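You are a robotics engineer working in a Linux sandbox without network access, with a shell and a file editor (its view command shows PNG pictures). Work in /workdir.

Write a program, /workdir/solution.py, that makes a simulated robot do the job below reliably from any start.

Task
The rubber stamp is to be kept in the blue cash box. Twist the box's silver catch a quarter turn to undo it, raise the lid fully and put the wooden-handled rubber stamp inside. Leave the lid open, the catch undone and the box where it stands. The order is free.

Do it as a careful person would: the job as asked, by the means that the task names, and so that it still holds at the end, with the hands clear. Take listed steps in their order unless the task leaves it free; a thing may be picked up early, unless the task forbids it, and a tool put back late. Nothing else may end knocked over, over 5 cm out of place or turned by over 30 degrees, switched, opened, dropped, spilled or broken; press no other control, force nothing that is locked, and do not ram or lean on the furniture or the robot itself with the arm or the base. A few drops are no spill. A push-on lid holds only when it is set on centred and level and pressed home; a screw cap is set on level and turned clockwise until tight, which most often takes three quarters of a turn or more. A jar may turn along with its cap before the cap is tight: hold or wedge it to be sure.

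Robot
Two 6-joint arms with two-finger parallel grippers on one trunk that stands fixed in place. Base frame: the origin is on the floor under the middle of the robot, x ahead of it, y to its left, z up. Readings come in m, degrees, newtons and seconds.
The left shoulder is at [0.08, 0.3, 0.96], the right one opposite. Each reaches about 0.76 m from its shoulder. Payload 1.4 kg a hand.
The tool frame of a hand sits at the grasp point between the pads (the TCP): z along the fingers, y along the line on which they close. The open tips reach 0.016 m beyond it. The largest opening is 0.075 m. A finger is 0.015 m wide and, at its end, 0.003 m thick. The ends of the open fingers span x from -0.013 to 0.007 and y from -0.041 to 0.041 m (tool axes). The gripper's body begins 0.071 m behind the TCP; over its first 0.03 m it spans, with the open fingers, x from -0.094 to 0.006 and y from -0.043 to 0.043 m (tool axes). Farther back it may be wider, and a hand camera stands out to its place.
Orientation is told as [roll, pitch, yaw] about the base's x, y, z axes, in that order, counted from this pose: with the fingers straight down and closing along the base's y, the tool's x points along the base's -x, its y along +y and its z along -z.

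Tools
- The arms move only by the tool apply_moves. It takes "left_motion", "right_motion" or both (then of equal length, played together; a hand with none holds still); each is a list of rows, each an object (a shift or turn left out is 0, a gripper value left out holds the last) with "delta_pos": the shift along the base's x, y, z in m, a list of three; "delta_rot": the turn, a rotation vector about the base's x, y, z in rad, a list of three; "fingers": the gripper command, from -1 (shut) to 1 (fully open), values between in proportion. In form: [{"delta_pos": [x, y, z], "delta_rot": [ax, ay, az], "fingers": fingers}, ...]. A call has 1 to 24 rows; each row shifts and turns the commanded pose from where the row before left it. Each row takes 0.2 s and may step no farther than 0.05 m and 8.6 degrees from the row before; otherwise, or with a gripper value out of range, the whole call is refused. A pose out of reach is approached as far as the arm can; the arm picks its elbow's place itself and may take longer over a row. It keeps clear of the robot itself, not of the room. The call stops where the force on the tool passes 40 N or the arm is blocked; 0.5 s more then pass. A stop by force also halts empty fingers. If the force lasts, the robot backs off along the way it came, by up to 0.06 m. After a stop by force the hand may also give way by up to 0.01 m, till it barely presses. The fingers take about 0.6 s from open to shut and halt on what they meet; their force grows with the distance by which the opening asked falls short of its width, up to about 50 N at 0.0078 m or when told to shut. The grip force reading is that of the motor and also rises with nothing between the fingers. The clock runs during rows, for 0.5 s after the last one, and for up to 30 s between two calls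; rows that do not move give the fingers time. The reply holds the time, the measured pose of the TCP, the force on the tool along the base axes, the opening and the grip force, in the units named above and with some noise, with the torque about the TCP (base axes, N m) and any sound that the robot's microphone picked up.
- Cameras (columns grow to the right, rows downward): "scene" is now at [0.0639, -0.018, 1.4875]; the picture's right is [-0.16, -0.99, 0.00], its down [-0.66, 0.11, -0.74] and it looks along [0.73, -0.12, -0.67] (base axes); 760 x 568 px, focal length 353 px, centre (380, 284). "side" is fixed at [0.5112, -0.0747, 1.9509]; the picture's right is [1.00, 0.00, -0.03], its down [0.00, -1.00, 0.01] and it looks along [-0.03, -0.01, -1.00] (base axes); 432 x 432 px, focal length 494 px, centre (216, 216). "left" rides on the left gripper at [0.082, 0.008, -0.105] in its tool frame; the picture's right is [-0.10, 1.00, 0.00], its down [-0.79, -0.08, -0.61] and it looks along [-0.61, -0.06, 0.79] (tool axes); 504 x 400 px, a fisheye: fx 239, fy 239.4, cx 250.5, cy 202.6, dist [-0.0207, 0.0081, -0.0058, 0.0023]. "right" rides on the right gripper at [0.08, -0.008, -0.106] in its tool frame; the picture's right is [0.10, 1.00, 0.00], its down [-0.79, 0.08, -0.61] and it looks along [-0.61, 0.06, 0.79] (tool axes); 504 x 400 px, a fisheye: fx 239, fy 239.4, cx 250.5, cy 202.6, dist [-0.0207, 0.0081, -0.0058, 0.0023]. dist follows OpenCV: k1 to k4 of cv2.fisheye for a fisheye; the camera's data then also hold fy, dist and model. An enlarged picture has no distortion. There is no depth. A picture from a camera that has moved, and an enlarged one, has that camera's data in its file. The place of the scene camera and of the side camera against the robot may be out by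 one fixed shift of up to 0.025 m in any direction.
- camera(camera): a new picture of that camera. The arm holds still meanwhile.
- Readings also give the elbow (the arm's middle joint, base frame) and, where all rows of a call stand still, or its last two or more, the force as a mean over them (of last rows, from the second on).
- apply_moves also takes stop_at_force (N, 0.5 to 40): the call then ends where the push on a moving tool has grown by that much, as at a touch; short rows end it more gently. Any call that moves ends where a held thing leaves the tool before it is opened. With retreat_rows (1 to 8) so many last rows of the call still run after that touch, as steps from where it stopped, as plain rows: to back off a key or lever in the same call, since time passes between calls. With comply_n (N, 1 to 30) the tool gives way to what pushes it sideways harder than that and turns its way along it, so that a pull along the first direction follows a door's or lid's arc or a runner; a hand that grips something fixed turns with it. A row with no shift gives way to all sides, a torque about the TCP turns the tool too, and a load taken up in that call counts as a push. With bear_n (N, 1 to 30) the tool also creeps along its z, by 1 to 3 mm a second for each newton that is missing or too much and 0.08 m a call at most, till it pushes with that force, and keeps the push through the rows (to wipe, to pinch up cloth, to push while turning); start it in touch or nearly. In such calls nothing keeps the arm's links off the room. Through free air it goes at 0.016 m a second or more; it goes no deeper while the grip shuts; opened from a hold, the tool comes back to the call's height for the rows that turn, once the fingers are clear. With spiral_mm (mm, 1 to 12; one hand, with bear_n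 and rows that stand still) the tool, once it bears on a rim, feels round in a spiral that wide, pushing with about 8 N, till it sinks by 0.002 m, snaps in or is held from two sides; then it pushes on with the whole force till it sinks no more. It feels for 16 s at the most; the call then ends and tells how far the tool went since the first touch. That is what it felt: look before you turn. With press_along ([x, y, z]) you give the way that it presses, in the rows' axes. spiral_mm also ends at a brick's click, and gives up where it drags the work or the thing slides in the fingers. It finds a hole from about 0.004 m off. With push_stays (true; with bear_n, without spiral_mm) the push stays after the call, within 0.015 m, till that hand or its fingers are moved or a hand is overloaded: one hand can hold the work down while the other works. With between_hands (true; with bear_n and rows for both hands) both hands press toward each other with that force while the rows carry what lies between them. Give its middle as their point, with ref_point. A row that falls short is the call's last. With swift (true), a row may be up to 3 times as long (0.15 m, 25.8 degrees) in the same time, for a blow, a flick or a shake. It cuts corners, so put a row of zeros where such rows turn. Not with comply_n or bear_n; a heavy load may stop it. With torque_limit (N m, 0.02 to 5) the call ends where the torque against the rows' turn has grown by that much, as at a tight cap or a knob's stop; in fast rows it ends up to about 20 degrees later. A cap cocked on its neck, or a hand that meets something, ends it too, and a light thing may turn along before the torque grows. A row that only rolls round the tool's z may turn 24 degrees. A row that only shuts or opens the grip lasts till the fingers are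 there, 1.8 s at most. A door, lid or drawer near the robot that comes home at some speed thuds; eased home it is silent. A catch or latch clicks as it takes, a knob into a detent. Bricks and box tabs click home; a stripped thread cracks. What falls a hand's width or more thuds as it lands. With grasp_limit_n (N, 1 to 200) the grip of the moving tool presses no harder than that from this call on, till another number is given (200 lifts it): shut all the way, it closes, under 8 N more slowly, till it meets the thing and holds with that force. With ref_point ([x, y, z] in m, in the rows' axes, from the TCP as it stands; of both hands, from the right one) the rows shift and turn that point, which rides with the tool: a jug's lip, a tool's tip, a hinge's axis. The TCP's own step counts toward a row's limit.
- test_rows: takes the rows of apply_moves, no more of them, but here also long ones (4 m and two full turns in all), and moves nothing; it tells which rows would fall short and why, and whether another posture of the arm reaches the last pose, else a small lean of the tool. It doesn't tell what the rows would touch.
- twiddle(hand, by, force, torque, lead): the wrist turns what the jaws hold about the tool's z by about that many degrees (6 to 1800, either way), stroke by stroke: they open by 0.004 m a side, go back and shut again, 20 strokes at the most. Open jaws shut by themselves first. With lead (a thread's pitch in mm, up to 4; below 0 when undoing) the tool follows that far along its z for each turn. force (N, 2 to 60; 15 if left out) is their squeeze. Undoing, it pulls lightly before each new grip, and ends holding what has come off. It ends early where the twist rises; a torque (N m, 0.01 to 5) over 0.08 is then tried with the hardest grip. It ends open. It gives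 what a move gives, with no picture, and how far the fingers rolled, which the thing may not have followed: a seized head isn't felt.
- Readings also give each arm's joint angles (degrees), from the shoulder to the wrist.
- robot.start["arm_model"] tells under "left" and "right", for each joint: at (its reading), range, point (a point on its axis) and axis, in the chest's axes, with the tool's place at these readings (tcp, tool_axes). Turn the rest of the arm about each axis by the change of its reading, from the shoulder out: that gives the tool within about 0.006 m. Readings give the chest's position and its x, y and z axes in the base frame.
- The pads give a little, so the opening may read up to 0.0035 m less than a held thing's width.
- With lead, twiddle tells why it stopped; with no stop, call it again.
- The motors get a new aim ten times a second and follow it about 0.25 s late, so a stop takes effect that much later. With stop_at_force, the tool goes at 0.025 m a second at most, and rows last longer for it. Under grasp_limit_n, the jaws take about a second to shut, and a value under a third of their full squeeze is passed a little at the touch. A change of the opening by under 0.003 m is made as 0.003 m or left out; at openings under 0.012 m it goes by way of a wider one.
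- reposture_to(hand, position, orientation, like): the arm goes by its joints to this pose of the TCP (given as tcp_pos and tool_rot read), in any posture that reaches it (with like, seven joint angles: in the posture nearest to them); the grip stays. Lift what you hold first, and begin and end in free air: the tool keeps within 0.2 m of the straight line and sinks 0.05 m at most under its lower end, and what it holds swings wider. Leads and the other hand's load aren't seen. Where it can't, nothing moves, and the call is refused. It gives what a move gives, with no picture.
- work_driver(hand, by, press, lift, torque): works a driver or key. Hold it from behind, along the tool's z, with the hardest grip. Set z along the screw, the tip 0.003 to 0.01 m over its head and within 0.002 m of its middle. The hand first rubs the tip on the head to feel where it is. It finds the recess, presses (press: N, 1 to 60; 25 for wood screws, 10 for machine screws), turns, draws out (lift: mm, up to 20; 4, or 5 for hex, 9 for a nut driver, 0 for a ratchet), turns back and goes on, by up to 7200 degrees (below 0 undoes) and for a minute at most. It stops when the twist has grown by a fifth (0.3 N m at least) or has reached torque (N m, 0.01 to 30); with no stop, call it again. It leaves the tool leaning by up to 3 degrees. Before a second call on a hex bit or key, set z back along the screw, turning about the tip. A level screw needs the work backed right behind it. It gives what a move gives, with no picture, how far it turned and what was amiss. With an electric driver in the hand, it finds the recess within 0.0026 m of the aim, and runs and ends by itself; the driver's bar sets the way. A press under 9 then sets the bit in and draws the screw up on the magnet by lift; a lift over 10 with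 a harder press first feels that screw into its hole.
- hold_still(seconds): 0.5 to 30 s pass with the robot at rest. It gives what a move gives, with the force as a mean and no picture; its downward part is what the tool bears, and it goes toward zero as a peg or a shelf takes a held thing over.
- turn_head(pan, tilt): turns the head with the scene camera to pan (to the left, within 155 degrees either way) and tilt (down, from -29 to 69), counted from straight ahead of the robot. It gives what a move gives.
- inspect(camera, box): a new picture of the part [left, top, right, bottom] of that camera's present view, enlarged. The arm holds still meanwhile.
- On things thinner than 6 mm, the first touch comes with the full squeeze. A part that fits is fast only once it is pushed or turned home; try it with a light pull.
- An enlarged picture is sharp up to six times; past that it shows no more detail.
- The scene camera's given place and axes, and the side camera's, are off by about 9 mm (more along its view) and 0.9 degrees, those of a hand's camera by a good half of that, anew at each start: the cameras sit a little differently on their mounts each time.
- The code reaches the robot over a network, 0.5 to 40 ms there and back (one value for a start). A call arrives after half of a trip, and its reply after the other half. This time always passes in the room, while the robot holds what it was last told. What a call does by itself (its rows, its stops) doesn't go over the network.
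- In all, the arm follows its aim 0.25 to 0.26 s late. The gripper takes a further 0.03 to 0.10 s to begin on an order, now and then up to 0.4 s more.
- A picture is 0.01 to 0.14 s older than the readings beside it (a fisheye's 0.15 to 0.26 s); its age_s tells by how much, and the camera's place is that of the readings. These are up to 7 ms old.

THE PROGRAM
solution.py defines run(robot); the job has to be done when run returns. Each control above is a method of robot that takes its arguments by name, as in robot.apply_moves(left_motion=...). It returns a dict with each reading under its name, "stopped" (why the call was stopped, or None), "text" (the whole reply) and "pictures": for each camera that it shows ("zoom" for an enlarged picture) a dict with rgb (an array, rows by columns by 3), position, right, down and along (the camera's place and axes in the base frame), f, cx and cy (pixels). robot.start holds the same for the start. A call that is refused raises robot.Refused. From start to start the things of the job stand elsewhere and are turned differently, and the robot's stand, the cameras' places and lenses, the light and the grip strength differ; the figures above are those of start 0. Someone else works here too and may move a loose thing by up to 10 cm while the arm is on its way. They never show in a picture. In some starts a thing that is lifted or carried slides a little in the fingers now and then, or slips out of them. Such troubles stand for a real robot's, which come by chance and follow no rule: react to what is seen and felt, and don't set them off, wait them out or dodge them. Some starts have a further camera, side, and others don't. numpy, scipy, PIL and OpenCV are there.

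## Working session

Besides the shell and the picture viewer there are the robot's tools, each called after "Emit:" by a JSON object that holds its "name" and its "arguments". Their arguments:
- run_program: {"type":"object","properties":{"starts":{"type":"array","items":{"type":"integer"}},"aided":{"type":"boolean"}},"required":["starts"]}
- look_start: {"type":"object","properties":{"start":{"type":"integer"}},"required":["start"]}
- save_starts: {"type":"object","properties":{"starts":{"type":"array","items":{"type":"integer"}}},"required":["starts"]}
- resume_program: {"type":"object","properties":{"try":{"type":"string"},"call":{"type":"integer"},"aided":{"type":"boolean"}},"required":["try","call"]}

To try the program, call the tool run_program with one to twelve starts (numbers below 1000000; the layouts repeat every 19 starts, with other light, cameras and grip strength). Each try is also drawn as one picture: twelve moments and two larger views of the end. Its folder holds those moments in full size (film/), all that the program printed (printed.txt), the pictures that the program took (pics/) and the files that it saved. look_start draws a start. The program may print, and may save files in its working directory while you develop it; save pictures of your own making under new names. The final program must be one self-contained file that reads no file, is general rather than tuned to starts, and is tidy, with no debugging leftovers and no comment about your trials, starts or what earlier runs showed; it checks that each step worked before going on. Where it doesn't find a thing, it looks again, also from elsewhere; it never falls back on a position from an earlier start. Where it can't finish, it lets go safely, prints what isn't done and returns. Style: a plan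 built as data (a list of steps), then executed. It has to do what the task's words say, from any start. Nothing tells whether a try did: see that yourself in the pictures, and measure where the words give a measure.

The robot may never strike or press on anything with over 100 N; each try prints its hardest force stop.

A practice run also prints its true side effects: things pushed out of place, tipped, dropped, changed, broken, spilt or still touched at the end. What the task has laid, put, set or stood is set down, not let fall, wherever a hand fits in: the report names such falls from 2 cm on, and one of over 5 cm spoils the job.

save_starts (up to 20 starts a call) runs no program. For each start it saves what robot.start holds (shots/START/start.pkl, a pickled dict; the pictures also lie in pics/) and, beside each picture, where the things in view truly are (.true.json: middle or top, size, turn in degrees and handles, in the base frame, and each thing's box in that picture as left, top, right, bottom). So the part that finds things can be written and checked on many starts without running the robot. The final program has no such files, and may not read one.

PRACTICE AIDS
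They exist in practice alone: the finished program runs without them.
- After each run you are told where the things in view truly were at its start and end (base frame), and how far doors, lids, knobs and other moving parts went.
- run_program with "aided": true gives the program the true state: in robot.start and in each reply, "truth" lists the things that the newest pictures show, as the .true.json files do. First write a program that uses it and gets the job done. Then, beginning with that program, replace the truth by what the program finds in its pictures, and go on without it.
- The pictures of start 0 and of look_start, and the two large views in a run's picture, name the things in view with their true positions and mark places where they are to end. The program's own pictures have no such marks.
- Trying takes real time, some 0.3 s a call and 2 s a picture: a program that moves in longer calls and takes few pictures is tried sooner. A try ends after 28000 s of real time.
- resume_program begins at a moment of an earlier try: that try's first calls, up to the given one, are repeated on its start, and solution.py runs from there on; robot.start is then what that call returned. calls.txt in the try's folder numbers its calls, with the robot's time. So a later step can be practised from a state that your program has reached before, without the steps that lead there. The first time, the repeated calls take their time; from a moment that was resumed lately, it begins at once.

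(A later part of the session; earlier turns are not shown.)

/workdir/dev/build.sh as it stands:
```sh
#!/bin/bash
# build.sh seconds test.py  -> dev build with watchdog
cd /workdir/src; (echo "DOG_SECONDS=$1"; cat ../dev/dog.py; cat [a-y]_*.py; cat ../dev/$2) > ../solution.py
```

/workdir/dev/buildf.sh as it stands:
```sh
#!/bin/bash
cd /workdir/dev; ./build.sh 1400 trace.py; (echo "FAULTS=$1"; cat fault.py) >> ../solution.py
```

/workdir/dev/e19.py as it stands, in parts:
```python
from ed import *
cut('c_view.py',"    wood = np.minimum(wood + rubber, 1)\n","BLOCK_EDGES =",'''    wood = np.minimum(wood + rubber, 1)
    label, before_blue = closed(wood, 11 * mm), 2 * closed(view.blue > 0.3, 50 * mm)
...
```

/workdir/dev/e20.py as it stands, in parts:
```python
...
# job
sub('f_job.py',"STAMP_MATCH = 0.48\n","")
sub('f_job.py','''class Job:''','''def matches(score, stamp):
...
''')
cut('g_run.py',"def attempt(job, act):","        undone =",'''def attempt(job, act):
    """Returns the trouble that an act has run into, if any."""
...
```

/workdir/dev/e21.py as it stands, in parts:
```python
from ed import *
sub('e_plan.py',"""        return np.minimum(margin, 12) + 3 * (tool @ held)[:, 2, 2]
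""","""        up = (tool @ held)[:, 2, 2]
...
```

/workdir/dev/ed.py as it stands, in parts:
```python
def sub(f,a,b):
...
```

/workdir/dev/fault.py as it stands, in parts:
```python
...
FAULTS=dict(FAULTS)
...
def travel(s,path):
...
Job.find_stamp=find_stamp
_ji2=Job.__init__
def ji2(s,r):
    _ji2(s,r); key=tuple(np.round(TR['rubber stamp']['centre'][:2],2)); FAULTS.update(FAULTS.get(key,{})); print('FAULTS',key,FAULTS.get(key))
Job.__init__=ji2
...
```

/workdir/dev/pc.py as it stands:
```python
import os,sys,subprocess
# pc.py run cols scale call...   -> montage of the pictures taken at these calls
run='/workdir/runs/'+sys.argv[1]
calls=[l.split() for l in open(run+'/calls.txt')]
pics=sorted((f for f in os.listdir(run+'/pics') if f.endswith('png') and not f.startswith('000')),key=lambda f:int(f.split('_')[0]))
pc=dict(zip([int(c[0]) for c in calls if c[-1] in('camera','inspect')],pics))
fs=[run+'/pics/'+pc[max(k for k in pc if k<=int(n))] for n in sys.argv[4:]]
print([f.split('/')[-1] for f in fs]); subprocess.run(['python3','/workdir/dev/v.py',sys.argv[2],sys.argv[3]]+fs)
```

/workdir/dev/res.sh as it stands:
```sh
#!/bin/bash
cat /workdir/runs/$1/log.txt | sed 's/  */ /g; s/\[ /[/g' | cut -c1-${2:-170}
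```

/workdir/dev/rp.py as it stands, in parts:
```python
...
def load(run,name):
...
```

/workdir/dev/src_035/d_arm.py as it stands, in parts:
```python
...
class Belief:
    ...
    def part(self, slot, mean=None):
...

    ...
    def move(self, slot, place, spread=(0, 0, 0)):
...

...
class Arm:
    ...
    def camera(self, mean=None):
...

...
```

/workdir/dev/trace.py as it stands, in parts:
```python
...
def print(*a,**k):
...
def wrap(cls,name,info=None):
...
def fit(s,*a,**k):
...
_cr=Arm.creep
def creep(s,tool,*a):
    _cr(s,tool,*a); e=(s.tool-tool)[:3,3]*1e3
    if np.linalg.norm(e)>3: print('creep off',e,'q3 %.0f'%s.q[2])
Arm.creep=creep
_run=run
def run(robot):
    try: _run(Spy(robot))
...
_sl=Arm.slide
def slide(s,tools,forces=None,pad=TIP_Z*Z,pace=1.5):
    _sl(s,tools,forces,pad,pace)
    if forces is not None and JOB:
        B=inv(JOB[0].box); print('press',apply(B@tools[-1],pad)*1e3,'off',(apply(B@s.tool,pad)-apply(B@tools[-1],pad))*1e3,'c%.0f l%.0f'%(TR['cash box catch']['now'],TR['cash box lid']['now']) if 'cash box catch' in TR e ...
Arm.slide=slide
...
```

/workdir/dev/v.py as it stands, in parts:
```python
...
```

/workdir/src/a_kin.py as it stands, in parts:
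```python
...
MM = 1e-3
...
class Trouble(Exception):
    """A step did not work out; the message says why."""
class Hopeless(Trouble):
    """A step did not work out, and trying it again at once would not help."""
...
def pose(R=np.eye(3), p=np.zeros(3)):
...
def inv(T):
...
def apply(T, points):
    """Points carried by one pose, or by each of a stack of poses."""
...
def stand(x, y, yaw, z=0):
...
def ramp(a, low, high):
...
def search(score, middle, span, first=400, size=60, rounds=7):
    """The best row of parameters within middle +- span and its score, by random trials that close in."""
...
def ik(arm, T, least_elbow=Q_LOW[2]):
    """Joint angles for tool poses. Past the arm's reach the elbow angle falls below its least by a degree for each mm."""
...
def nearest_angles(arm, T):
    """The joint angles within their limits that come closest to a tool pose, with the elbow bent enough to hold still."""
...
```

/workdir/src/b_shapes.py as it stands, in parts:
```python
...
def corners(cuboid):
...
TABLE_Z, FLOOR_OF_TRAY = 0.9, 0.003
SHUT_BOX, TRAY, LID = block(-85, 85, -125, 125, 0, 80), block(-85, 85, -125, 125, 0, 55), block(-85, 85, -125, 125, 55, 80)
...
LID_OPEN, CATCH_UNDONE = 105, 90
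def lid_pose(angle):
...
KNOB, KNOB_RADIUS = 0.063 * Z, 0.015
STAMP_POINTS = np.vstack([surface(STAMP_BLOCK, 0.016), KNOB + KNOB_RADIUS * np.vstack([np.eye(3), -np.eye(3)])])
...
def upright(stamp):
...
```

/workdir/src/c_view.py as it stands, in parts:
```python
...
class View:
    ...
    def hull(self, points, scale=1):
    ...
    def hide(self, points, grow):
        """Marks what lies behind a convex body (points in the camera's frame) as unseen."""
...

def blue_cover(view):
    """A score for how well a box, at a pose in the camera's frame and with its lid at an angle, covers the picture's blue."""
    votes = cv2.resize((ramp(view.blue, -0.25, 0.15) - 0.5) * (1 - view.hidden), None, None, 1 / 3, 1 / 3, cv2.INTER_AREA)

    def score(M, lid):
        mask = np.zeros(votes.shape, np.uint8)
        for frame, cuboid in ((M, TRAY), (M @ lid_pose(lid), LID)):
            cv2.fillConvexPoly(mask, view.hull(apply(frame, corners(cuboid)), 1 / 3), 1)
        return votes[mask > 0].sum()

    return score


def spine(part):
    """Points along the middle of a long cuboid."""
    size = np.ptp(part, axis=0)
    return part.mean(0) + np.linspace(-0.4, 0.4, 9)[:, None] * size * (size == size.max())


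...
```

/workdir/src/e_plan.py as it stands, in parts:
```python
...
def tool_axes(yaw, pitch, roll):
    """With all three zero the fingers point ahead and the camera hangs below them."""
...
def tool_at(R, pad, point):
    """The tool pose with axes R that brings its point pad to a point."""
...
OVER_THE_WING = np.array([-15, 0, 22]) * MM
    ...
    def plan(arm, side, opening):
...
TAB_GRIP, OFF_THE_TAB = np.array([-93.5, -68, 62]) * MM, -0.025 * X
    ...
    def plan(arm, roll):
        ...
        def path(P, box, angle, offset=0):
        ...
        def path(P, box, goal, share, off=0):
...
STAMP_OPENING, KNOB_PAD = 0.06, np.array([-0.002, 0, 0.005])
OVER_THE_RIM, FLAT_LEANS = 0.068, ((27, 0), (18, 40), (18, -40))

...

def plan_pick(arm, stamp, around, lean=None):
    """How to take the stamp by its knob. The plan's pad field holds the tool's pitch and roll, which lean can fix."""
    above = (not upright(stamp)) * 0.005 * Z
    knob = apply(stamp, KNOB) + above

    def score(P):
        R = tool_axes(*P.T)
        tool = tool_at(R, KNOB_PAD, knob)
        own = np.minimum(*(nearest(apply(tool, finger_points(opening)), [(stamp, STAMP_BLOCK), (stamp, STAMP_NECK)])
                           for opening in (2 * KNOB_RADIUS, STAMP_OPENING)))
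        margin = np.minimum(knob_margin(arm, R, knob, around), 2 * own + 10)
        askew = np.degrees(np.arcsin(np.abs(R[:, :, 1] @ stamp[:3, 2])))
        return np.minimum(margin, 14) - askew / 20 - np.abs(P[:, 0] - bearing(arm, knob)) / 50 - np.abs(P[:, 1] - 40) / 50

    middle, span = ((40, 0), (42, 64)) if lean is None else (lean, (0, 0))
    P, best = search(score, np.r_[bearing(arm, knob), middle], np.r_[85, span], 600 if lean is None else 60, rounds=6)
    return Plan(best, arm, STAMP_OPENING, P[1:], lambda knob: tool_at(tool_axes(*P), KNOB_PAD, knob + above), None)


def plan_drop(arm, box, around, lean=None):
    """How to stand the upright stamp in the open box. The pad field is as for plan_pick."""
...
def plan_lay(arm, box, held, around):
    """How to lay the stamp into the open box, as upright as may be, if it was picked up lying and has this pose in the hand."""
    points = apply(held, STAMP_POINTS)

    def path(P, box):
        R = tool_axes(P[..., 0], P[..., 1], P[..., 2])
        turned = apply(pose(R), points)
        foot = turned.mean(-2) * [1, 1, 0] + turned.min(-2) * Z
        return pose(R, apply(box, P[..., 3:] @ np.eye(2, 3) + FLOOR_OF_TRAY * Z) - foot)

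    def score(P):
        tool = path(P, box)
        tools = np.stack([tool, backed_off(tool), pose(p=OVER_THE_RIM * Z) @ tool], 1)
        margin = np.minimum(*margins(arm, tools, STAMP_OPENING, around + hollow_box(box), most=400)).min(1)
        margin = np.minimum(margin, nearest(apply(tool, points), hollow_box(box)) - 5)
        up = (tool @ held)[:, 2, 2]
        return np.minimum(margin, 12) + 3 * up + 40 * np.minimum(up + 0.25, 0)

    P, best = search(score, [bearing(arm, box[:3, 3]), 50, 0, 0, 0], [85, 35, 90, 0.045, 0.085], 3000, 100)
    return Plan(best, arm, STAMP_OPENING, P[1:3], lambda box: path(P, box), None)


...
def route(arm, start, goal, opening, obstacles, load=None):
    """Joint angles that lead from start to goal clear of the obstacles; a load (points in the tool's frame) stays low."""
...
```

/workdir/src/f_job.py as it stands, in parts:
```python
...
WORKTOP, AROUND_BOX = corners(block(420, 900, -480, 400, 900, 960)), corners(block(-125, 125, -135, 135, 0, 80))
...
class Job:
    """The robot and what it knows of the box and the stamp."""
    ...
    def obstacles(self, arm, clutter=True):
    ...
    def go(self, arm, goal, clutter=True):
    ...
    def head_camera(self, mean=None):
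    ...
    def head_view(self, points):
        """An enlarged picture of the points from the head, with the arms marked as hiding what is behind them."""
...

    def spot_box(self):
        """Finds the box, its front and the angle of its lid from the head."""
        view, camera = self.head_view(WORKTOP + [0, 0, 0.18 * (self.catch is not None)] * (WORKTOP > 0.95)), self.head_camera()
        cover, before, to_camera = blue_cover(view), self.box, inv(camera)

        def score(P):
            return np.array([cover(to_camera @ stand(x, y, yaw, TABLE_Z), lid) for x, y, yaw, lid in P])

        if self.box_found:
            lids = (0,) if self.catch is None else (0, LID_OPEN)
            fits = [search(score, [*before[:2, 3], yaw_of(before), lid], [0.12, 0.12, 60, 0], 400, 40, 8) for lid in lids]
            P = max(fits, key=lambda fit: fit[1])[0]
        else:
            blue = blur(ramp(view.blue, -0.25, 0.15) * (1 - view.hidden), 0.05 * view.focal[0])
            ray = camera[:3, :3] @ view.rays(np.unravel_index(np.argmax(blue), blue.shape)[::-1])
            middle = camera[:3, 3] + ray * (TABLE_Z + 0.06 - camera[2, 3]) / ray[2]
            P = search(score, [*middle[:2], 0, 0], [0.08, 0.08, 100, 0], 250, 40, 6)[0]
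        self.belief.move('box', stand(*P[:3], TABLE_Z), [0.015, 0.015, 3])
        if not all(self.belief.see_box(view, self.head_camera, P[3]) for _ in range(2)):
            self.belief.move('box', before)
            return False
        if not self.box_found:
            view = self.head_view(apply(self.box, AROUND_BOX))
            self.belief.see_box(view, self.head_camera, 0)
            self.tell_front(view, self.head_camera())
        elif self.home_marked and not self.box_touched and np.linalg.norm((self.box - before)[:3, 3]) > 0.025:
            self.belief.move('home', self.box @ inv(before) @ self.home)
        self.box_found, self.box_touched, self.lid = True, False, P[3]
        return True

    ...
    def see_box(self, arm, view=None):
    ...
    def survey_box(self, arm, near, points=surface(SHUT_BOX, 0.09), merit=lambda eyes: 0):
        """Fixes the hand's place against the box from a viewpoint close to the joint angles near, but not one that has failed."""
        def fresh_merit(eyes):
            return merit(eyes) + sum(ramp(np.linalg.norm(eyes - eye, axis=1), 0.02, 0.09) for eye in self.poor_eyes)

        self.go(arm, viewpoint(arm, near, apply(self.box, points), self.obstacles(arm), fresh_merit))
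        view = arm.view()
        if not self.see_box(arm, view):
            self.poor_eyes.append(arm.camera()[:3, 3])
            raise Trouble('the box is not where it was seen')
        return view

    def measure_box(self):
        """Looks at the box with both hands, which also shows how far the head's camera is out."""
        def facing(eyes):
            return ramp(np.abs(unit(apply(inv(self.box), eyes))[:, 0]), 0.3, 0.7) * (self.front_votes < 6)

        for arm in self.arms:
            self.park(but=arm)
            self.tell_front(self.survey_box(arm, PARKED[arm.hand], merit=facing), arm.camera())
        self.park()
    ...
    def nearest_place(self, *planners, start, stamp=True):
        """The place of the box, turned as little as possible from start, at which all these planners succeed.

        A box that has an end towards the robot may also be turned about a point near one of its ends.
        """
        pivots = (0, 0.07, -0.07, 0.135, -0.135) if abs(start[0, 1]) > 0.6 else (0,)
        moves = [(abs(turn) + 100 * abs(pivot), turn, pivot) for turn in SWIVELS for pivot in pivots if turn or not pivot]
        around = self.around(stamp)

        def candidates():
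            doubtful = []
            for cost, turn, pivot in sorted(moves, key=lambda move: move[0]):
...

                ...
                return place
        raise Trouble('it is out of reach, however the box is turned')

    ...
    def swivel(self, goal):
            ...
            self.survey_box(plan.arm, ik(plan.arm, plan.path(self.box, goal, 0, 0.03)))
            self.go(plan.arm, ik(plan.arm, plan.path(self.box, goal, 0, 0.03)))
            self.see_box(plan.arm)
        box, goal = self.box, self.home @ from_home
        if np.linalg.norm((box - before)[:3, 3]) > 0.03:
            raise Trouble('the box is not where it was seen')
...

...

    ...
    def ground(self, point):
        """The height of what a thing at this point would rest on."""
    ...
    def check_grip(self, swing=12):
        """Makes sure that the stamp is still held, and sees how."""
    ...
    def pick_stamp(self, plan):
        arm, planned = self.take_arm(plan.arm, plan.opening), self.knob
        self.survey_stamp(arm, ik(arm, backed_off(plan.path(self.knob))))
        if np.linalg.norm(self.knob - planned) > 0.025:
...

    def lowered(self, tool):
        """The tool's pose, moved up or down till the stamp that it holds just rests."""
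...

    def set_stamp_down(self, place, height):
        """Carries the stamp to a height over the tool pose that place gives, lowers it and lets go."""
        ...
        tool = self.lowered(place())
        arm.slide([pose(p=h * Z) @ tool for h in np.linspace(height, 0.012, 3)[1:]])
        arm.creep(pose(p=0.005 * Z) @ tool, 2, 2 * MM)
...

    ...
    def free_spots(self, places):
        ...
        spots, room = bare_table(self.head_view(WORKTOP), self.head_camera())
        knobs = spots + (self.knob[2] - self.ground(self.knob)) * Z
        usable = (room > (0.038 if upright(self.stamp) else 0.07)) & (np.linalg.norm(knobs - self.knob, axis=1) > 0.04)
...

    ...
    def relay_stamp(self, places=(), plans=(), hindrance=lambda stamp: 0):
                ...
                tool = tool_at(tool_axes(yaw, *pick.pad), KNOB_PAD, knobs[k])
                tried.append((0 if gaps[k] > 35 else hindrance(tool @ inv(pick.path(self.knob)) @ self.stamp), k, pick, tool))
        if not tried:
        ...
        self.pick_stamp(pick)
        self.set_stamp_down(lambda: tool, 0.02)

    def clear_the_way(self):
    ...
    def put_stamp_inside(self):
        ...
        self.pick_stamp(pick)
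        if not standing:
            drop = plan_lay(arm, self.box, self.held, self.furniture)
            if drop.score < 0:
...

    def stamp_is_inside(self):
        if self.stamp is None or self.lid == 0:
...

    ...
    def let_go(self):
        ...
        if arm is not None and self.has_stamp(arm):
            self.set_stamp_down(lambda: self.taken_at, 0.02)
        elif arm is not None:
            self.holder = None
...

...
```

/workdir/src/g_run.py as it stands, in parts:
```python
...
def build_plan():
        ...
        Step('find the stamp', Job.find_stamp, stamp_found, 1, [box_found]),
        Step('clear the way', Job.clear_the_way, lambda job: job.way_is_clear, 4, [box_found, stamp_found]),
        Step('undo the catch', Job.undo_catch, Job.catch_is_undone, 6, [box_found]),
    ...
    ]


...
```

```bash
cd /workdir; ./dev/res.sh 036_start79 150 | grep -v -E "^ ?#[0-9]+ (press|both|see_box . True)" | head -100
```

```text
#0 FAULTS (np.float64(0.83), np.float64(-0.23)) {'late1': (-0.05, -0.04), 'slip2': 0.6}
 #16 tell_front 13.9 yaw -46 
 #16 spot_box True [608.6 -104.3] -46.2 lid 0 
 #19 tell_front 27.9 yaw -47 
 #23 tell_front 35.0 yaw -46 
#24 measure_box [633.9 -100.1] -46.2 [array([0.1, 0.1, -0.2, -3.2, 1.9, 0.9]), array([-0.5, 0.1, -0.0, 1.3, -0.7, 5.7])] edge 0.472 12s
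 #26 refit_stamp 0.67 [830.7 -232.3 963.0] up 1.0 
#26 find_stamp [830.7 -232.3 963.0] up 1.0 
 #26 nearest_place -0 [0.0 0.0] 
 #26 make_room the stamp 3.8 right 60 
 #31 see_stamp 0.73 [830.6 -236.1 963.0] [0.829, -0.23, 0.939] 
 #36 see_stamp 0.94 [832.4 -235.3 963.0] [0.829, -0.23, 0.939] 
 #36 FAULT late (-0.05, -0.04)
 #40 grip 0.0
 #40 pick_stamp ! the fingers have missed the stamp
 #43 spot_box True [634.1 -100.1] -46.2 lid 0 
 #43 make_room the catch 12.4 left 0 
 #48 see_catch -2.5 T[c0 l-0 box [0.628, -0.097] -46 st [0.829, -0.23, 0.939] t0] 10s
 #60 lead l 54 mm 9 deg [-0.1 2.3 1.6 5.1 0.6 0.6]
 #61 lead l 53 mm 9 deg [0.7 2.4 1.1 5.4 1.7 1.0]
 #62 lead l 51 mm 8 deg [0.8 2.3 1.0 4.8 2.3 1.0]
 #63 lead l 46 mm 7 deg [0.8 2.4 0.5 4.5 1.7 1.1]
 #68 lead l 57 mm 9 deg [0.1 2.7 1.2 5.7 0.2 1.2]
 #73 see_catch 90.0 T[c90 l-0 box [0.628, -0.097] -46 st [0.829, -0.23, 0.939] t0] 
#73 undo_catch T[c90 l-0 box [0.628, -0.097] -46 st [0.829, -0.23, 0.939] t0] 58s
 #73 make_room the lid 8.9 right 27 
 #90 grip 9.5
 #96 follow_lid T[c90 l101 box [0.629, -0.099] -45 st [0.829, -0.23, 0.939] t0] 30s
 #100 spot_box True [633.8 -101.6] -45.2 lid 105 
#100 raise_lid T[c90 l105 box [0.629, -0.099] -46 st [0.829, -0.23, 0.939] t0] 75s
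 #102 refit_stamp 0.26 [982.4 -502.4 914.9] up -0.0 
 #106 refit_stamp 0.26 [979.0 -494.8 914.9] up -0.0 
 #110 refit_stamp 0.16 [748.3 59.3 963.0] up 1.0 
 #114 refit_stamp 0.23 [983.4 -512.2 914.9] up -0.0 
 #123 refit_stamp 0.04 [854.4 -57.6 963.0] up 1.0 
 #128 refit_stamp 0.06 [448.7 -161.8 914.9] up -0.0 
 #142 refit_stamp 0.06 [632.9 -255.4 914.9] up -0.0 
 #146 refit_stamp 0.01 [671.8 -239.7 966.0] up 1.0 
 #160 refit_stamp 0.70 [825.9 -235.8 963.0] up 1.0 
 #160 find_stamp [825.9 -235.8 963.0] up 1.0 150s
 #160 nearest_place -40 [-37.2 81.6] 23s
 #189 spot_box True [608.0 -8.2] -83.3 lid 105 
 #189 swivel T[c90 l105 box [0.602, -0.006] -83 st [0.829, -0.23, 0.939] t0] 101s
 #189 make_room the stamp 5.6 right 60 124s
 #194 see_stamp 0.93 [833.0 -229.7 963.0] [0.829, -0.23, 0.939] 
 #198 see_stamp 0.91 [833.9 -234.1 963.0] [0.829, -0.23, 0.939] 
 #205 creep off [-9.2 -1.1 -9.8] q3 28
 #206 grip 27.8
 #207 STOPPED stopped in row 9 (right hand): the held thing left the tool; the comma
 #207 lead STOP r 39 mm 2 deg [-0.6 -10.6 14.8 -5.9 0.3 -0.1]
 #207 pick_stamp ! stopped in row 9 (right hand): the held thing left the tool; the commanded pose is now the measured one
 #211 spot_box True [608.0 -7.8] -83.3 lid 105 
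 #213 refit_stamp 0.15 [939.8 123.2 963.0] up 1.0 
 #214 refit_stamp 0.16 [939.1 129.3 963.0] up 1.0 
 #218 refit_stamp 0.36 [701.5 113.2 914.0] up -0.3 
 #219 refit_stamp 0.22 [850.0 -218.4 963.0] up 1.0 
 #220 refit_stamp 0.19 [875.7 -439.8 963.0] up 1.0 
 #224 refit_stamp 0.23 [684.0 113.2 914.0] up -0.3 
 #229 refit_stamp 0.32 [693.3 97.4 914.0] up -0.3 
 #233 refit_stamp 0.27 [688.0 115.2 914.0] up -0.3 
 #238 refit_stamp 0.26 [986.7 -503.8 914.9] up -0.0 
 #252 refit_stamp 0.36 [898.1 -180.4 914.9] up -0.0 
 #261 refit_stamp 0.17 [921.8 172.2 963.0] up 1.0 
 #270 refit_stamp 0.40 [893.7 -181.7 914.9] up -0.0 
 #270 find_stamp [893.7 -181.7 914.9] up -0.0 137s
 #270 nearest_place ! it is out of reach, however the box is turned
 #272 spot_box True [609.5 -7.2] -83.3 lid 105 
 #272 nearest_place ! it is out of reach, however the box is turned
 #273 spot_box True [609.7 -7.2] -83.3 lid 105 
 #273 nearest_place ! it is out of reach, however the box is turned
 #274 spot_box True [609.8 -7.2] -83.3 lid 105 
 #274 nearest_place ! it is out of reach, however the box is turned
 #275 spot_box True [609.9 -7.2] -83.3 lid 105 
 #275 nearest_place ! it is out of reach, however the box is turned
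 #275 ABORT
 #275 END T[c90 l105 box [0.602, -0.006] -83 st [0.881, -0.197, 0.916] t89] 752s cpu 142s
```

```bash
cd /workdir; ./dev/res.sh 036_start81 170 | sed -n '/^ *#141 find_stamp/,$p' | head -50; sed -n '120,135p' runs/036_start81/calls.txt | cut -c1-200; ls runs/036_start81/pics | tr '\n' ' ' | cut -c1-1500; for r in runs/03[235]*; do ./dev/res.sh $(basename $r) 100 | grep -B1 -E "grip (2[0-9]|3[0-9])\." | grep "creep off"; done
```

```text
 #141 find_stamp [621.4 -275.4 914.9] up -0.0 21s
 #146 see_box r True 0.89 tip [-138.8 -64.3 451.2] moved [-1.4 -4.1 2.1]
 #151 see_stamp 0.69 [621.1 -279.6 914.9] [0.642, -0.281, 0.916] 
 #155 see_stamp 0.81 [622.2 -278.4 914.9] [0.642, -0.281, 0.916] 
 #158 grip 30.1
 #161 check_grip 0.78 knob [1.6 0.5 11.9] up -0.01 op 30.1 
 #161 pick_stamp right score 6.1 lean [44.4 0.1] op 30.1 T[c90 l105 box [0.548, -0.033] -6 st [0.639, -0.282, 0.976] t87] 35s
 #165 see_box r True 0.95 tip [3.2 -59.8 132.1] moved [2.6 -0.9 0.5]
 #168 check_grip 0.90 knob [-0.6 0.7 16.5] up 0.68 op 30.1 
 #171 creep off [1.2 1.8 2.4] q3 63
 #177 see_stamp ! the stamp is not where it was seen
 #179 spot_box True [553.3 -33.3] -6.8 lid 105 
 #181 refit_stamp 0.90 [582.8 -109.5 917.9] up -0.0 
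 #182 refit_stamp 0.90 [582.7 -109.4 917.9] up -0.0 
 #186 refit_stamp 0.93 [583.9 -105.2 917.9] up -0.0 
 #186 find_stamp [583.9 -105.2 917.9] up -0.0 16s
#186 put_stamp_inside T[c90 l105 box [0.548, -0.033] -6 st [0.567, -0.09, 0.92] t89] 16s
 #188 spot_box True [553.1 -33.3] -6.8 lid 105 
#188 Done: the catch is undone, the lid is up and the stamp is in the box.
#188 END T[c90 l105 box [0.548, -0.033] -6 st [0.567, -0.09, 0.92] t89] 457s cpu 41s
120 163.1 s apply_moves
121 166.9 s apply_moves
122 167.9 s hold_still
123 168.0 s camera
124 168.9 s apply_moves
125 172.7 s apply_moves
126 173.7 s hold_still
127 173.8 s camera
128 177.6 s apply_moves
129 178.3 s apply_moves
130 179.4 s hold_still
131 179.4 s camera
132 182.4 s apply_moves
133 182.5 s inspect
134 182.9 s inspect
135 185.1 s inspect
000_left.json 000_left.png 000_right.json 000_right.png 000_scene.json 000_scene.png 000_side.json 000_side.png 006_zoom.json 006_zoom.png 010_zoom.json 010_zoom.png 016_scene.json 016_scene.png 017_zoom.json 017_zoom.png 018_zoom.json 018_zoom.png 021_left.json 021_left.png 026_right.json 026_right.png 028_zoom.json 028_zoom.png 029_zoom.json 029_zoom.png 030_zoom.json 030_zoom.png 032_zoom.json 032_zoom.png 038_right.json 038_right.png 044_right.json 044_right.png 052_right.json 052_right.png 059_zoom.json 059_zoom.png 065_left.json 065_left.png 066_zoom.json 066_zoom.png 069_left.json 069_left.png 075_left.json 075_left.png 094_left.json 094_left.png 095_zoom.json 095_zoom.png 102_right.json 102_right.png 105_right.json 105_right.png 111_right.json 111_right.png 133_zoom.json 133_zoom.png 134_zoom.json 134_zoom.png 135_zoom.json 135_zoom.png 137_zoom.json 137_zoom.png 138_zoom.json 138_zoom.png 142_zoom.json 142_zoom.png 147_right.json 147_right.png 152_right.json 152_right.png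 156_right.json 156_right.png 159_zoom.json 159_zoom.png 160_zoom.json 160_zoom.png 161_zoom.json 161_zoom.png 162_zoom.json 162_zoom.png 163_zoom.json 163_zoom.png 168_zoom.json 168_zoom.png 174_right.json 174_right.png 179_right.json 179_right.png 184_right.json 184_right.png 190_right.json 190_right.png 195_right.json 195_right.png 198_right.json 198_right.png 208_right.json 208_right.png 210_zoom.json 210_zoom.png 211_zoom.json 211_zoom.png 212_zoom.json 212_zoom.png 214_zoom.json 214_zoom.png 21
 #67 creep off [-6.2 -2.3 -1.0] q3 28
 #182 creep off [-2.8 -0.6 -8.4] q3 39
 #239 creep off [0.1 -0.5 3.6] q3 26
 #101 creep off [-1.5 -1.3 -4.1] q3 62
 #42 creep off [-0.7 -0.4 9.2] q3 27
 #104 creep off [1.3 -1.1 3.2] q3 36
 #139 creep off [0.6 0.5 3.2] q3 47
 #39 creep off [-1.2 1.1 -8.5] q3 41
```

```bash
cd /workdir; python3 dev/pc.py 036_start81 2 1 127 131 151 155; echo
```

```text
['152_right.png', '156_right.png', '179_right.png', '184_right.png']
```

View /workdir/view/a.png

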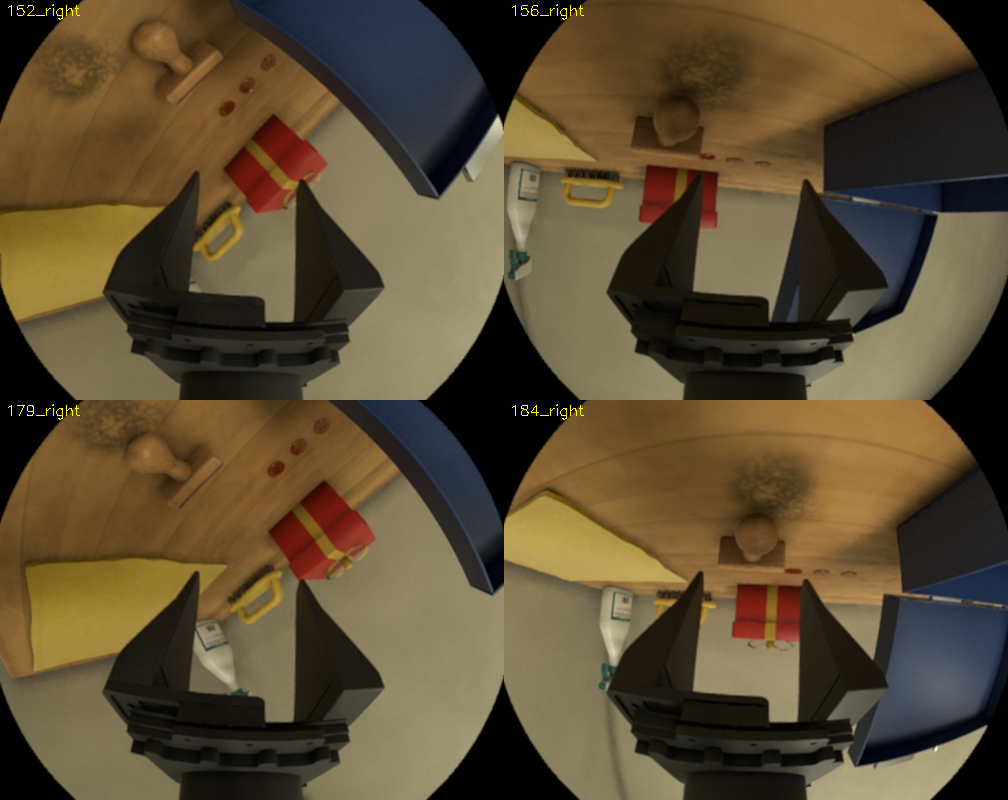

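```bash
cd /workdir; for r in runs/03[2356]*; do ./dev/res.sh $(basename $r) 130 | grep -E "see_box . False" | sed "s/^/$(basename $r) /"; done; echo; cat runs/03[2356]*/log.txt | grep -c "see_box . True"; cat runs/03[2356]*/log.txt | grep "see_box . True" | awk '{print $5}' | sort -n | uniq -c | head -12; cat runs/03[2356]*/log.txt | grep "see_box . True" | sed 's/.*moved//; s/[][]//g' | awk '{d=sqrt($1*$1+$2*$2+$3*$3); print int(d/3)*3}' | sort -n | uniq -c
```

```text
032_start66  #76 see_box r False 0.56 tip [1.8 160.9 37.9] moved [-0.0 -0.2 0.1]
032_start66  #155 see_box r False 0.64 tip [153.1 175.2 234.3] moved [-0.0 -0.0 -0.0]
032_start71  #41 see_box r False 0.50 tip [-21.5 163.2 32.4] moved [0.1 -0.1 0.1]
032_start71  #122 see_box r False 0.61 tip [65.4 161.5 37.5] moved [0.2 -0.4 -0.4]

344
      1 0.72
      1 0.74
      1 0.75
      1 0.77
      2 0.78
      1 0.79
      2 0.80
      2 0.81
      1 0.82
      4 0.85
      4 0.86
      1 0.87
    204 0
     77 3
     21 6
     10 9
      8 12
      5 15
      4 18
      6 21
      1 24
      4 27
      3 30
      1 36
```

```bash
cd /workdir/dev; cat > e22.py <<'E'
from ed import *
sub('e_plan.py',"""        return np.minimum(margin, 12) + 3 * up + 40 * np.minimum(up + 0.25, 0)
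""","""        return np.minimum(margin, 12) - 12 * np.minimum(np.abs(up), 4 * (1 - up))
""")
sub('e_plan.py','''"""How to lay the stamp into the open box, as upright as may be, if it was picked up lying and has this pose in the hand."""''',
 '''"""How to lay or stand the stamp in the open box, if it was picked up lying and has this pose in the hand."""''')
sub('e_plan.py','''def plan_pick(arm, stamp, around, lean=None):
    """How to take the stamp by its knob. The plan's pad field holds the tool's pitch and roll, which lean can fix."""
    above = (not upright(stamp)) * 0.005 * Z
    knob = apply(stamp, KNOB) + above
''','''def grip_point(stamp):
    """The middle of the knob, or a little above it where that lies too close to the table."""
    return apply(stamp, KNOB) + (not upright(stamp)) * 0.005 * Z


def plan_pick(arm, stamp, around, lean=None):
    """How to take the stamp by its knob. The plan's pad field holds the tool's pitch and roll, which lean can fix."""
    knob = grip_point(stamp)
''')
sub('e_plan.py',"lambda knob: tool_at(tool_axes(*P), KNOB_PAD, knob + above), None)","lambda stamp: tool_at(tool_axes(*P), KNOB_PAD, grip_point(stamp)), None)")
s=open('/workdir/src/f_job.py').read()
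s=s.replace('plan.path(self.knob)','plan.path(self.stamp)').replace('pick.path(self.knob)','pick.path(self.stamp)')
open('/workdir/src/f_job.py','w').write(s)
sub('f_job.py',"knobs = spots + (self.knob[2] - self.ground(self.knob)) * Z","knobs = spots + (grip_point(self.stamp)[2] - self.ground(self.knob)) * Z")
sub('f_job.py',"raise Trouble('it is out of reach, however the box is turned')","raise Hopeless('it is out of reach, however the box is turned')")
sub('g_run.py',"4, [box_found, stamp_found]),","5, [box_found]),")
sub('f_job.py',"""            raise Trouble('the box is not where it was seen')
        return view
""","""            raise Trouble('the box is not where it was seen')
        self.box_touched = False
        return view

    def recheck_box(self, arm):
        \"\"\"A close look before a touch. If it fails, the box may have been moved, unless it has failed from here before.\"\"\"
        eye = arm.camera()[:3, 3]
        if not self.see_box(arm) and all(np.linalg.norm(eye - poor) > 0.02 for poor in self.poor_eyes):
            self.poor_eyes.append(eye)
            raise Trouble('the box is not where it was seen')
""")
sub('f_job.py',"""            self.go(plan.arm, ik(plan.arm, plan.path(self.box, goal, 0, 0.03)))
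            self.see_box(plan.arm)
""","""            self.go(plan.arm, ik(plan.arm, plan.path(self.box, goal, 0, 0.03)))
            if not self.see_box(plan.arm) and self.box_seems_moved():
                raise Trouble('the box is not where it was seen')
""")
E
echo
```

```text
(no output)
```

```bash
cd /workdir/dev; python3 - <<'E'
s=open('e22.py').read()
i=s.index('''sub('f_job.py',"""            raise Trouble('the box is not where it was seen')
        return view''')
open('e22.py','w').write(s[:i])
E
cat >> e22.py <<'E'
sub('f_job.py',"""            raise Trouble('the box is not where it was seen')
        return view
""","""            raise Trouble('the box is not where it was seen')
        self.box_touched = False
        return view

    def box_has_moved(self, arm):
        \"\"\"Takes a close look at the box. Where that fails, the head tells whether it has gone elsewhere, and where to.\"\"\"
        view = arm.view()
        if arm is self.holder:
            view.hide(apply(arm.eye @ self.held, STAMP_POINTS), 8)
        if self.see_box(arm, view):
            return False
        cover = blue_cover(self.worktop_view(), self.head_camera())
        here = np.r_[self.belief.part('box'), self.lid]
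        if cover(here[None])[0] > 0.8 * search(cover, here, [0.12, 0.12, 30, 0], 300, 40, 6)[1]:
            return False
        self.spot_box()
        return True

    def recheck_box(self, arm):
        if self.box_has_moved(arm):
            raise Trouble('the box has been moved')
""")
cut('c_view.py','def blue_cover(view):','def spine(','''def blue_cover(view, camera):
    """A function that tells how well boxes, each a row of x, y, yaw and the lid's angle, cover the picture's blue."""
    votes = cv2.resize((ramp(view.blue, -0.25, 0.15) - 0.5) * (1 - view.hidden), None, None, 1 / 3, 1 / 3, cv2.INTER_AREA)

    def score(x, y, yaw, lid):
        mask, M = np.zeros(votes.shape, np.uint8), inv(camera) @ stand(x, y, yaw, TABLE_Z)
        for frame, cuboid in ((M, TRAY), (M @ lid_pose(lid), LID)):
            cv2.fillConvexPoly(mask, view.hull(apply(frame, corners(cuboid)), 1 / 3), 1)
        return votes[mask > 0].sum()

    return lambda rows: np.array([score(*row) for row in rows])


''')
cut('f_job.py','    def spot_box(self):','        else:\n            blue = blur','''    def worktop_view(self):
        """A picture of the worktop from the head; it takes in a raised lid once the catch has been worked on."""
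        return self.head_view(WORKTOP + [0, 0, 0.18 * (self.catch is not None)] * (WORKTOP > 0.95))

    def spot_box(self):
        """Finds the box, its front and the angle of its lid from the head."""
        view, camera, before = self.worktop_view(), self.head_camera(), self.box
        cover = blue_cover(view, camera)
        if self.box_found:
            lids = (0,) if self.catch is None else (0, LID_OPEN)
            fits = [search(cover, [*self.belief.part('box'), lid], [0.12, 0.12, 60, 0], 400, 40, 8) for lid in lids]
            P = max(fits, key=lambda fit: fit[1])[0]
''')
sub('f_job.py',"P = search(score, [*middle[:2], 0, 0]","P = search(cover, [*middle[:2], 0, 0]")
sub('f_job.py',"""            self.see_box(plan.arm)
        box, goal = self.box, self.home @ from_home
        if np.linalg.norm((box - before)[:3, 3]) > 0.03:
            raise Trouble('the box is not where it was seen')
""","""            self.recheck_box(plan.arm)
        box, goal = self.box, self.home @ from_home
        if np.linalg.norm((box - before)[:3, 3]) > 0.03:
            raise Trouble('the box is not where it was seen')
""")
sub('f_job.py',"""        self.see_box(arm)
        try:
            arm.slide([plan.path(self.box, top + OVER_THE_WING)])
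            arm.creep(plan.path(self.box, top + 0.01 * Z), 3)
            self.see_box(arm)
""","""        self.recheck_box(arm)
        arm.slide([plan.path(self.box, top + OVER_THE_WING)])
        arm.creep(plan.path(self.box, top + 0.01 * Z), 3)
        self.recheck_box(arm)
        try:
""")
sub('f_job.py',"""        self.see_box(arm)
        try:
            arm.creep(plan.path(self.box, 0, 0.7 * OFF_THE_TAB), 3)
            self.see_box(arm)
""","""        self.recheck_box(arm)
        arm.creep(plan.path(self.box, 0, 0.7 * OFF_THE_TAB), 3)
        self.recheck_box(arm)
        try:
""")
cut('f_job.py','    def set_stamp_down(self, place, height):','        arm.slide([pose(p=h * Z) @ tool for h','''    def carry(self, tool, height):
        """Carries the stamp till it is this high over where it would rest with the tool in this pose."""
        arm = self.holder
        goal = ik(arm, pose(p=height * Z) @ self.lowered(tool))
        arm.travel(route(arm, arm.q, goal, arm.opening, self.obstacles(arm, clutter=False), apply(self.held, STAMP_POINTS)))

    def set_stamp_down(self, tool, height):
        """Lowers the stamp from where it has been carried, lets go and sees how it has come to rest."""
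        arm = self.holder
        arm.creep(pose(p=height * Z) @ self.lowered(tool), 2, 3 * MM)
        self.check_grip()
        tool = self.lowered(tool)
''')
sub('f_job.py',"""        self.set_stamp_down(lambda: tool, 0.02)
""","""        self.carry(tool, OVER_THE_TABLE)
        self.set_stamp_down(tool, OVER_THE_TABLE)
""")
sub('f_job.py',"""            self.set_stamp_down(lambda: self.taken_at, 0.02)
""","""            self.carry(self.taken_at, OVER_THE_TABLE)
            self.set_stamp_down(self.taken_at, OVER_THE_TABLE)
""")
sub('e_plan.py',"OVER_THE_RIM, FLAT_LEANS = 0.068, (","OVER_THE_TABLE, OVER_THE_RIM, FLAT_LEANS = 0.02, 0.068, (")
cut('f_job.py',"        if not standing:\n            drop = plan_lay","    def stamp_is_inside","""        for first in (True, False, False):
            if not standing:
                drop = plan_lay(arm, self.box, self.held, self.furniture)
            elif not first:
                drop = plan_drop(arm, self.box, self.furniture, pick.pad)
            if drop.score < 0:
                break
            self.carry(drop.path(self.box), OVER_THE_RIM)
            if not self.box_has_moved(arm):
                return self.set_stamp_down(drop.path(self.box), OVER_THE_RIM)
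        raise Trouble('the stamp does not go into the box as it is held')

""")
E
python3 e22.py
python3 - <<'E'
s=open('/workdir/dev/trace.py').read()
s=s.replace('''def creep(s,tool,*a):
    _cr(s,tool,*a); e=(s.tool-tool)[:3,3]*1e3
    if np.linalg.norm(e)>3: print('creep off',e,'q3 %.0f'%s.q[2])''','''def creep(s,tool,*a):
    LAST['cr']=[]; LAST['crt']=tool; _cr(s,tool,*a); e=(s.tool-tool)[:3,3]*1e3
    if np.linalg.norm(e)>3: print('creep off',e,'q3 %.0f'%s.q[2])
    if np.linalg.norm(e)>4.5:
        for l in LAST['cr']: print('   it',*l)
    LAST['crt']=None''')
s=s.replace('''    _sl(s,tools,forces,pad,pace)
''','''    _sl(s,tools,forces,pad,pace)
    if LAST.get('crt') is not None: LAST['cr'].append(((s.tool-LAST['crt'])[:3,3]*1e3,'dq',s.q-nearest_angles(s,LAST['crt']),'cmd',ik(s.nominal,s.aim)-nearest_angles(s,LAST['crt'])))
''')
s+='''wrap(Job,'box_has_moved',lambda s,r,*a:'True' if r else '')
'''
open('/workdir/dev/trace.py','w').write(s)
s=open('/workdir/dev/fault.py').read()
s=s.replace("_ji2=Job.__init__","""def _shift(s,f,tag):
    if f is not None:
        s.belief.move('box',pose(p=np.r_[f,0])@s.box); print('FAULT',tag,f)
        if s.home_marked: s.belief.move('home',pose(p=np.r_[f,0])@s.home)
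_sv=Job.survey_box
def survey_box(s,*a,**k):
    r=_sv(s,*a,**k); who=sys._getframe(1).f_code.co_name; LAST[who]=LAST.get(who,0)+1
    _shift(s,FAULTS.get('%s%d'%(who,LAST[who])),who); return r
Job.survey_box=survey_box
_ji2=Job.__init__""")
open('/workdir/dev/fault.py','w').write(s)
E
./build.sh 1500 trace.py; OMP_NUM_THREADS=1 timeout 300 python3 mock.py 6 | tail -5; tail -8 /tmp/log.txt | cut -c1-200
```

```text
mock ok 6 65 calls 290 rows
  #78 see_box l False 0.01 tip [-121.2   78.1  138.7] moved [0.0 0.0 0.0]
 #78 see_catch ! the box is not where it was seen
  #80 spot_box True [589.0  94.4] 7.3 lid 0 
 #80 make_room the catch 12.5 left 0 
  #84 see_box l False 0.02 tip [-165.9  -74.4  192.2] moved [0.0 0.0 0.0]
 #84 see_catch ! the box is not where it was seen
 #84 ABORT
 #84 END T[c0 l-0 box [0.591, 0.09] 8 st [0.584, -0.161, 0.939] t0] 36s cpu 36s
```

```bash
cd /workdir/dev; python3 - <<'E'
s=open('fault.py').read()
s=s.replace("_ji2=Job.__init__","""_sc=Job.see_catch
def see_catch(s,*a):
    _sc(s,*a); LAST['sc']=LAST.get('sc',0)+1; _shift(s,FAULTS.get('catch%d'%LAST['sc']),'catch')
Job.see_catch=see_catch
_ji2=Job.__init__""").replace("key=tuple(np.round(TR['rubber stamp']['centre'][:2],2));","key=tuple(float(v) for v in np.round(TR['rubber stamp']['centre'][:2],2));")
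open('fault.py','w').write(s)
E
python3 - <<'E'
import json,glob
for L in range(19):
    t=json.load(open(glob.glob('/workdir/shots/%d/pics/*scene.true.json'%L)[0]))
    t=t if isinstance(t,list) else t.get('things',t)
    d={x['name']:x for x in t}
    print(L,d['rubber stamp']['centre'][:2] if 'rubber stamp' in d else None,d['cash box']['centre'][:2],d['cash box']['yaw'])
E
```

```text
0 [0.68, -0.287] [0.578, -0.013] 40.0
1 [0.699, -0.207] [0.691, 0.129] -117.0
2 [0.803, -0.102] [0.591, 0.061] 174.0
3 [0.829, -0.23] [0.628, -0.097] -46.0
4 [0.591, -0.117] [0.706, 0.102] -129.0
5 [0.734, -0.177] [0.545, -0.032] -8.0
6 [0.584, -0.161] [0.591, 0.09] 8.0
7 [0.676, -0.27] [0.612, -0.03] 21.0
8 [0.782, -0.091] [0.568, -0.049] -89.0
9 [0.708, -0.31] [0.586, -0.067] -161.0
10 [0.704, -0.159] [0.673, 0.039] -107.0
11 [0.765, -0.032] [0.548, 0.1] -174.0
12 [0.624, -0.15] [0.591, 0.091] -167.0
13 [0.709, -0.156] [0.671, 0.021] -97.0
14 [0.66, -0.282] [0.559, 0.087] 165.0
15 [0.656, -0.198] [0.68, -0.039] -93.0
16 [0.708, -0.176] [0.7, 0.135] -103.0
17 [0.728, -0.186] [0.584, 0.088] -7.0
18 [0.634, -0.344] [0.588, -0.135] 175.0
```

```bash
cd /workdir/dev; ./buildf.sh "{(0.58,-0.16):dict(catch1=(-0.06,0.04),put_stamp_inside1=(0.03,-0.07)),(0.68,-0.27):dict(raise_lid1=(0.02,0.07)),(0.83,-0.23):dict(late1=(-0.05,-0.04)),(0.71,-0.31):dict(swivel2=(0.05,0.03)),(0.68,-0.29):dict(catch1=(0.05,0.02))}"; python3 -m py_compile ../solution.py
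```

```text
(no output)
```

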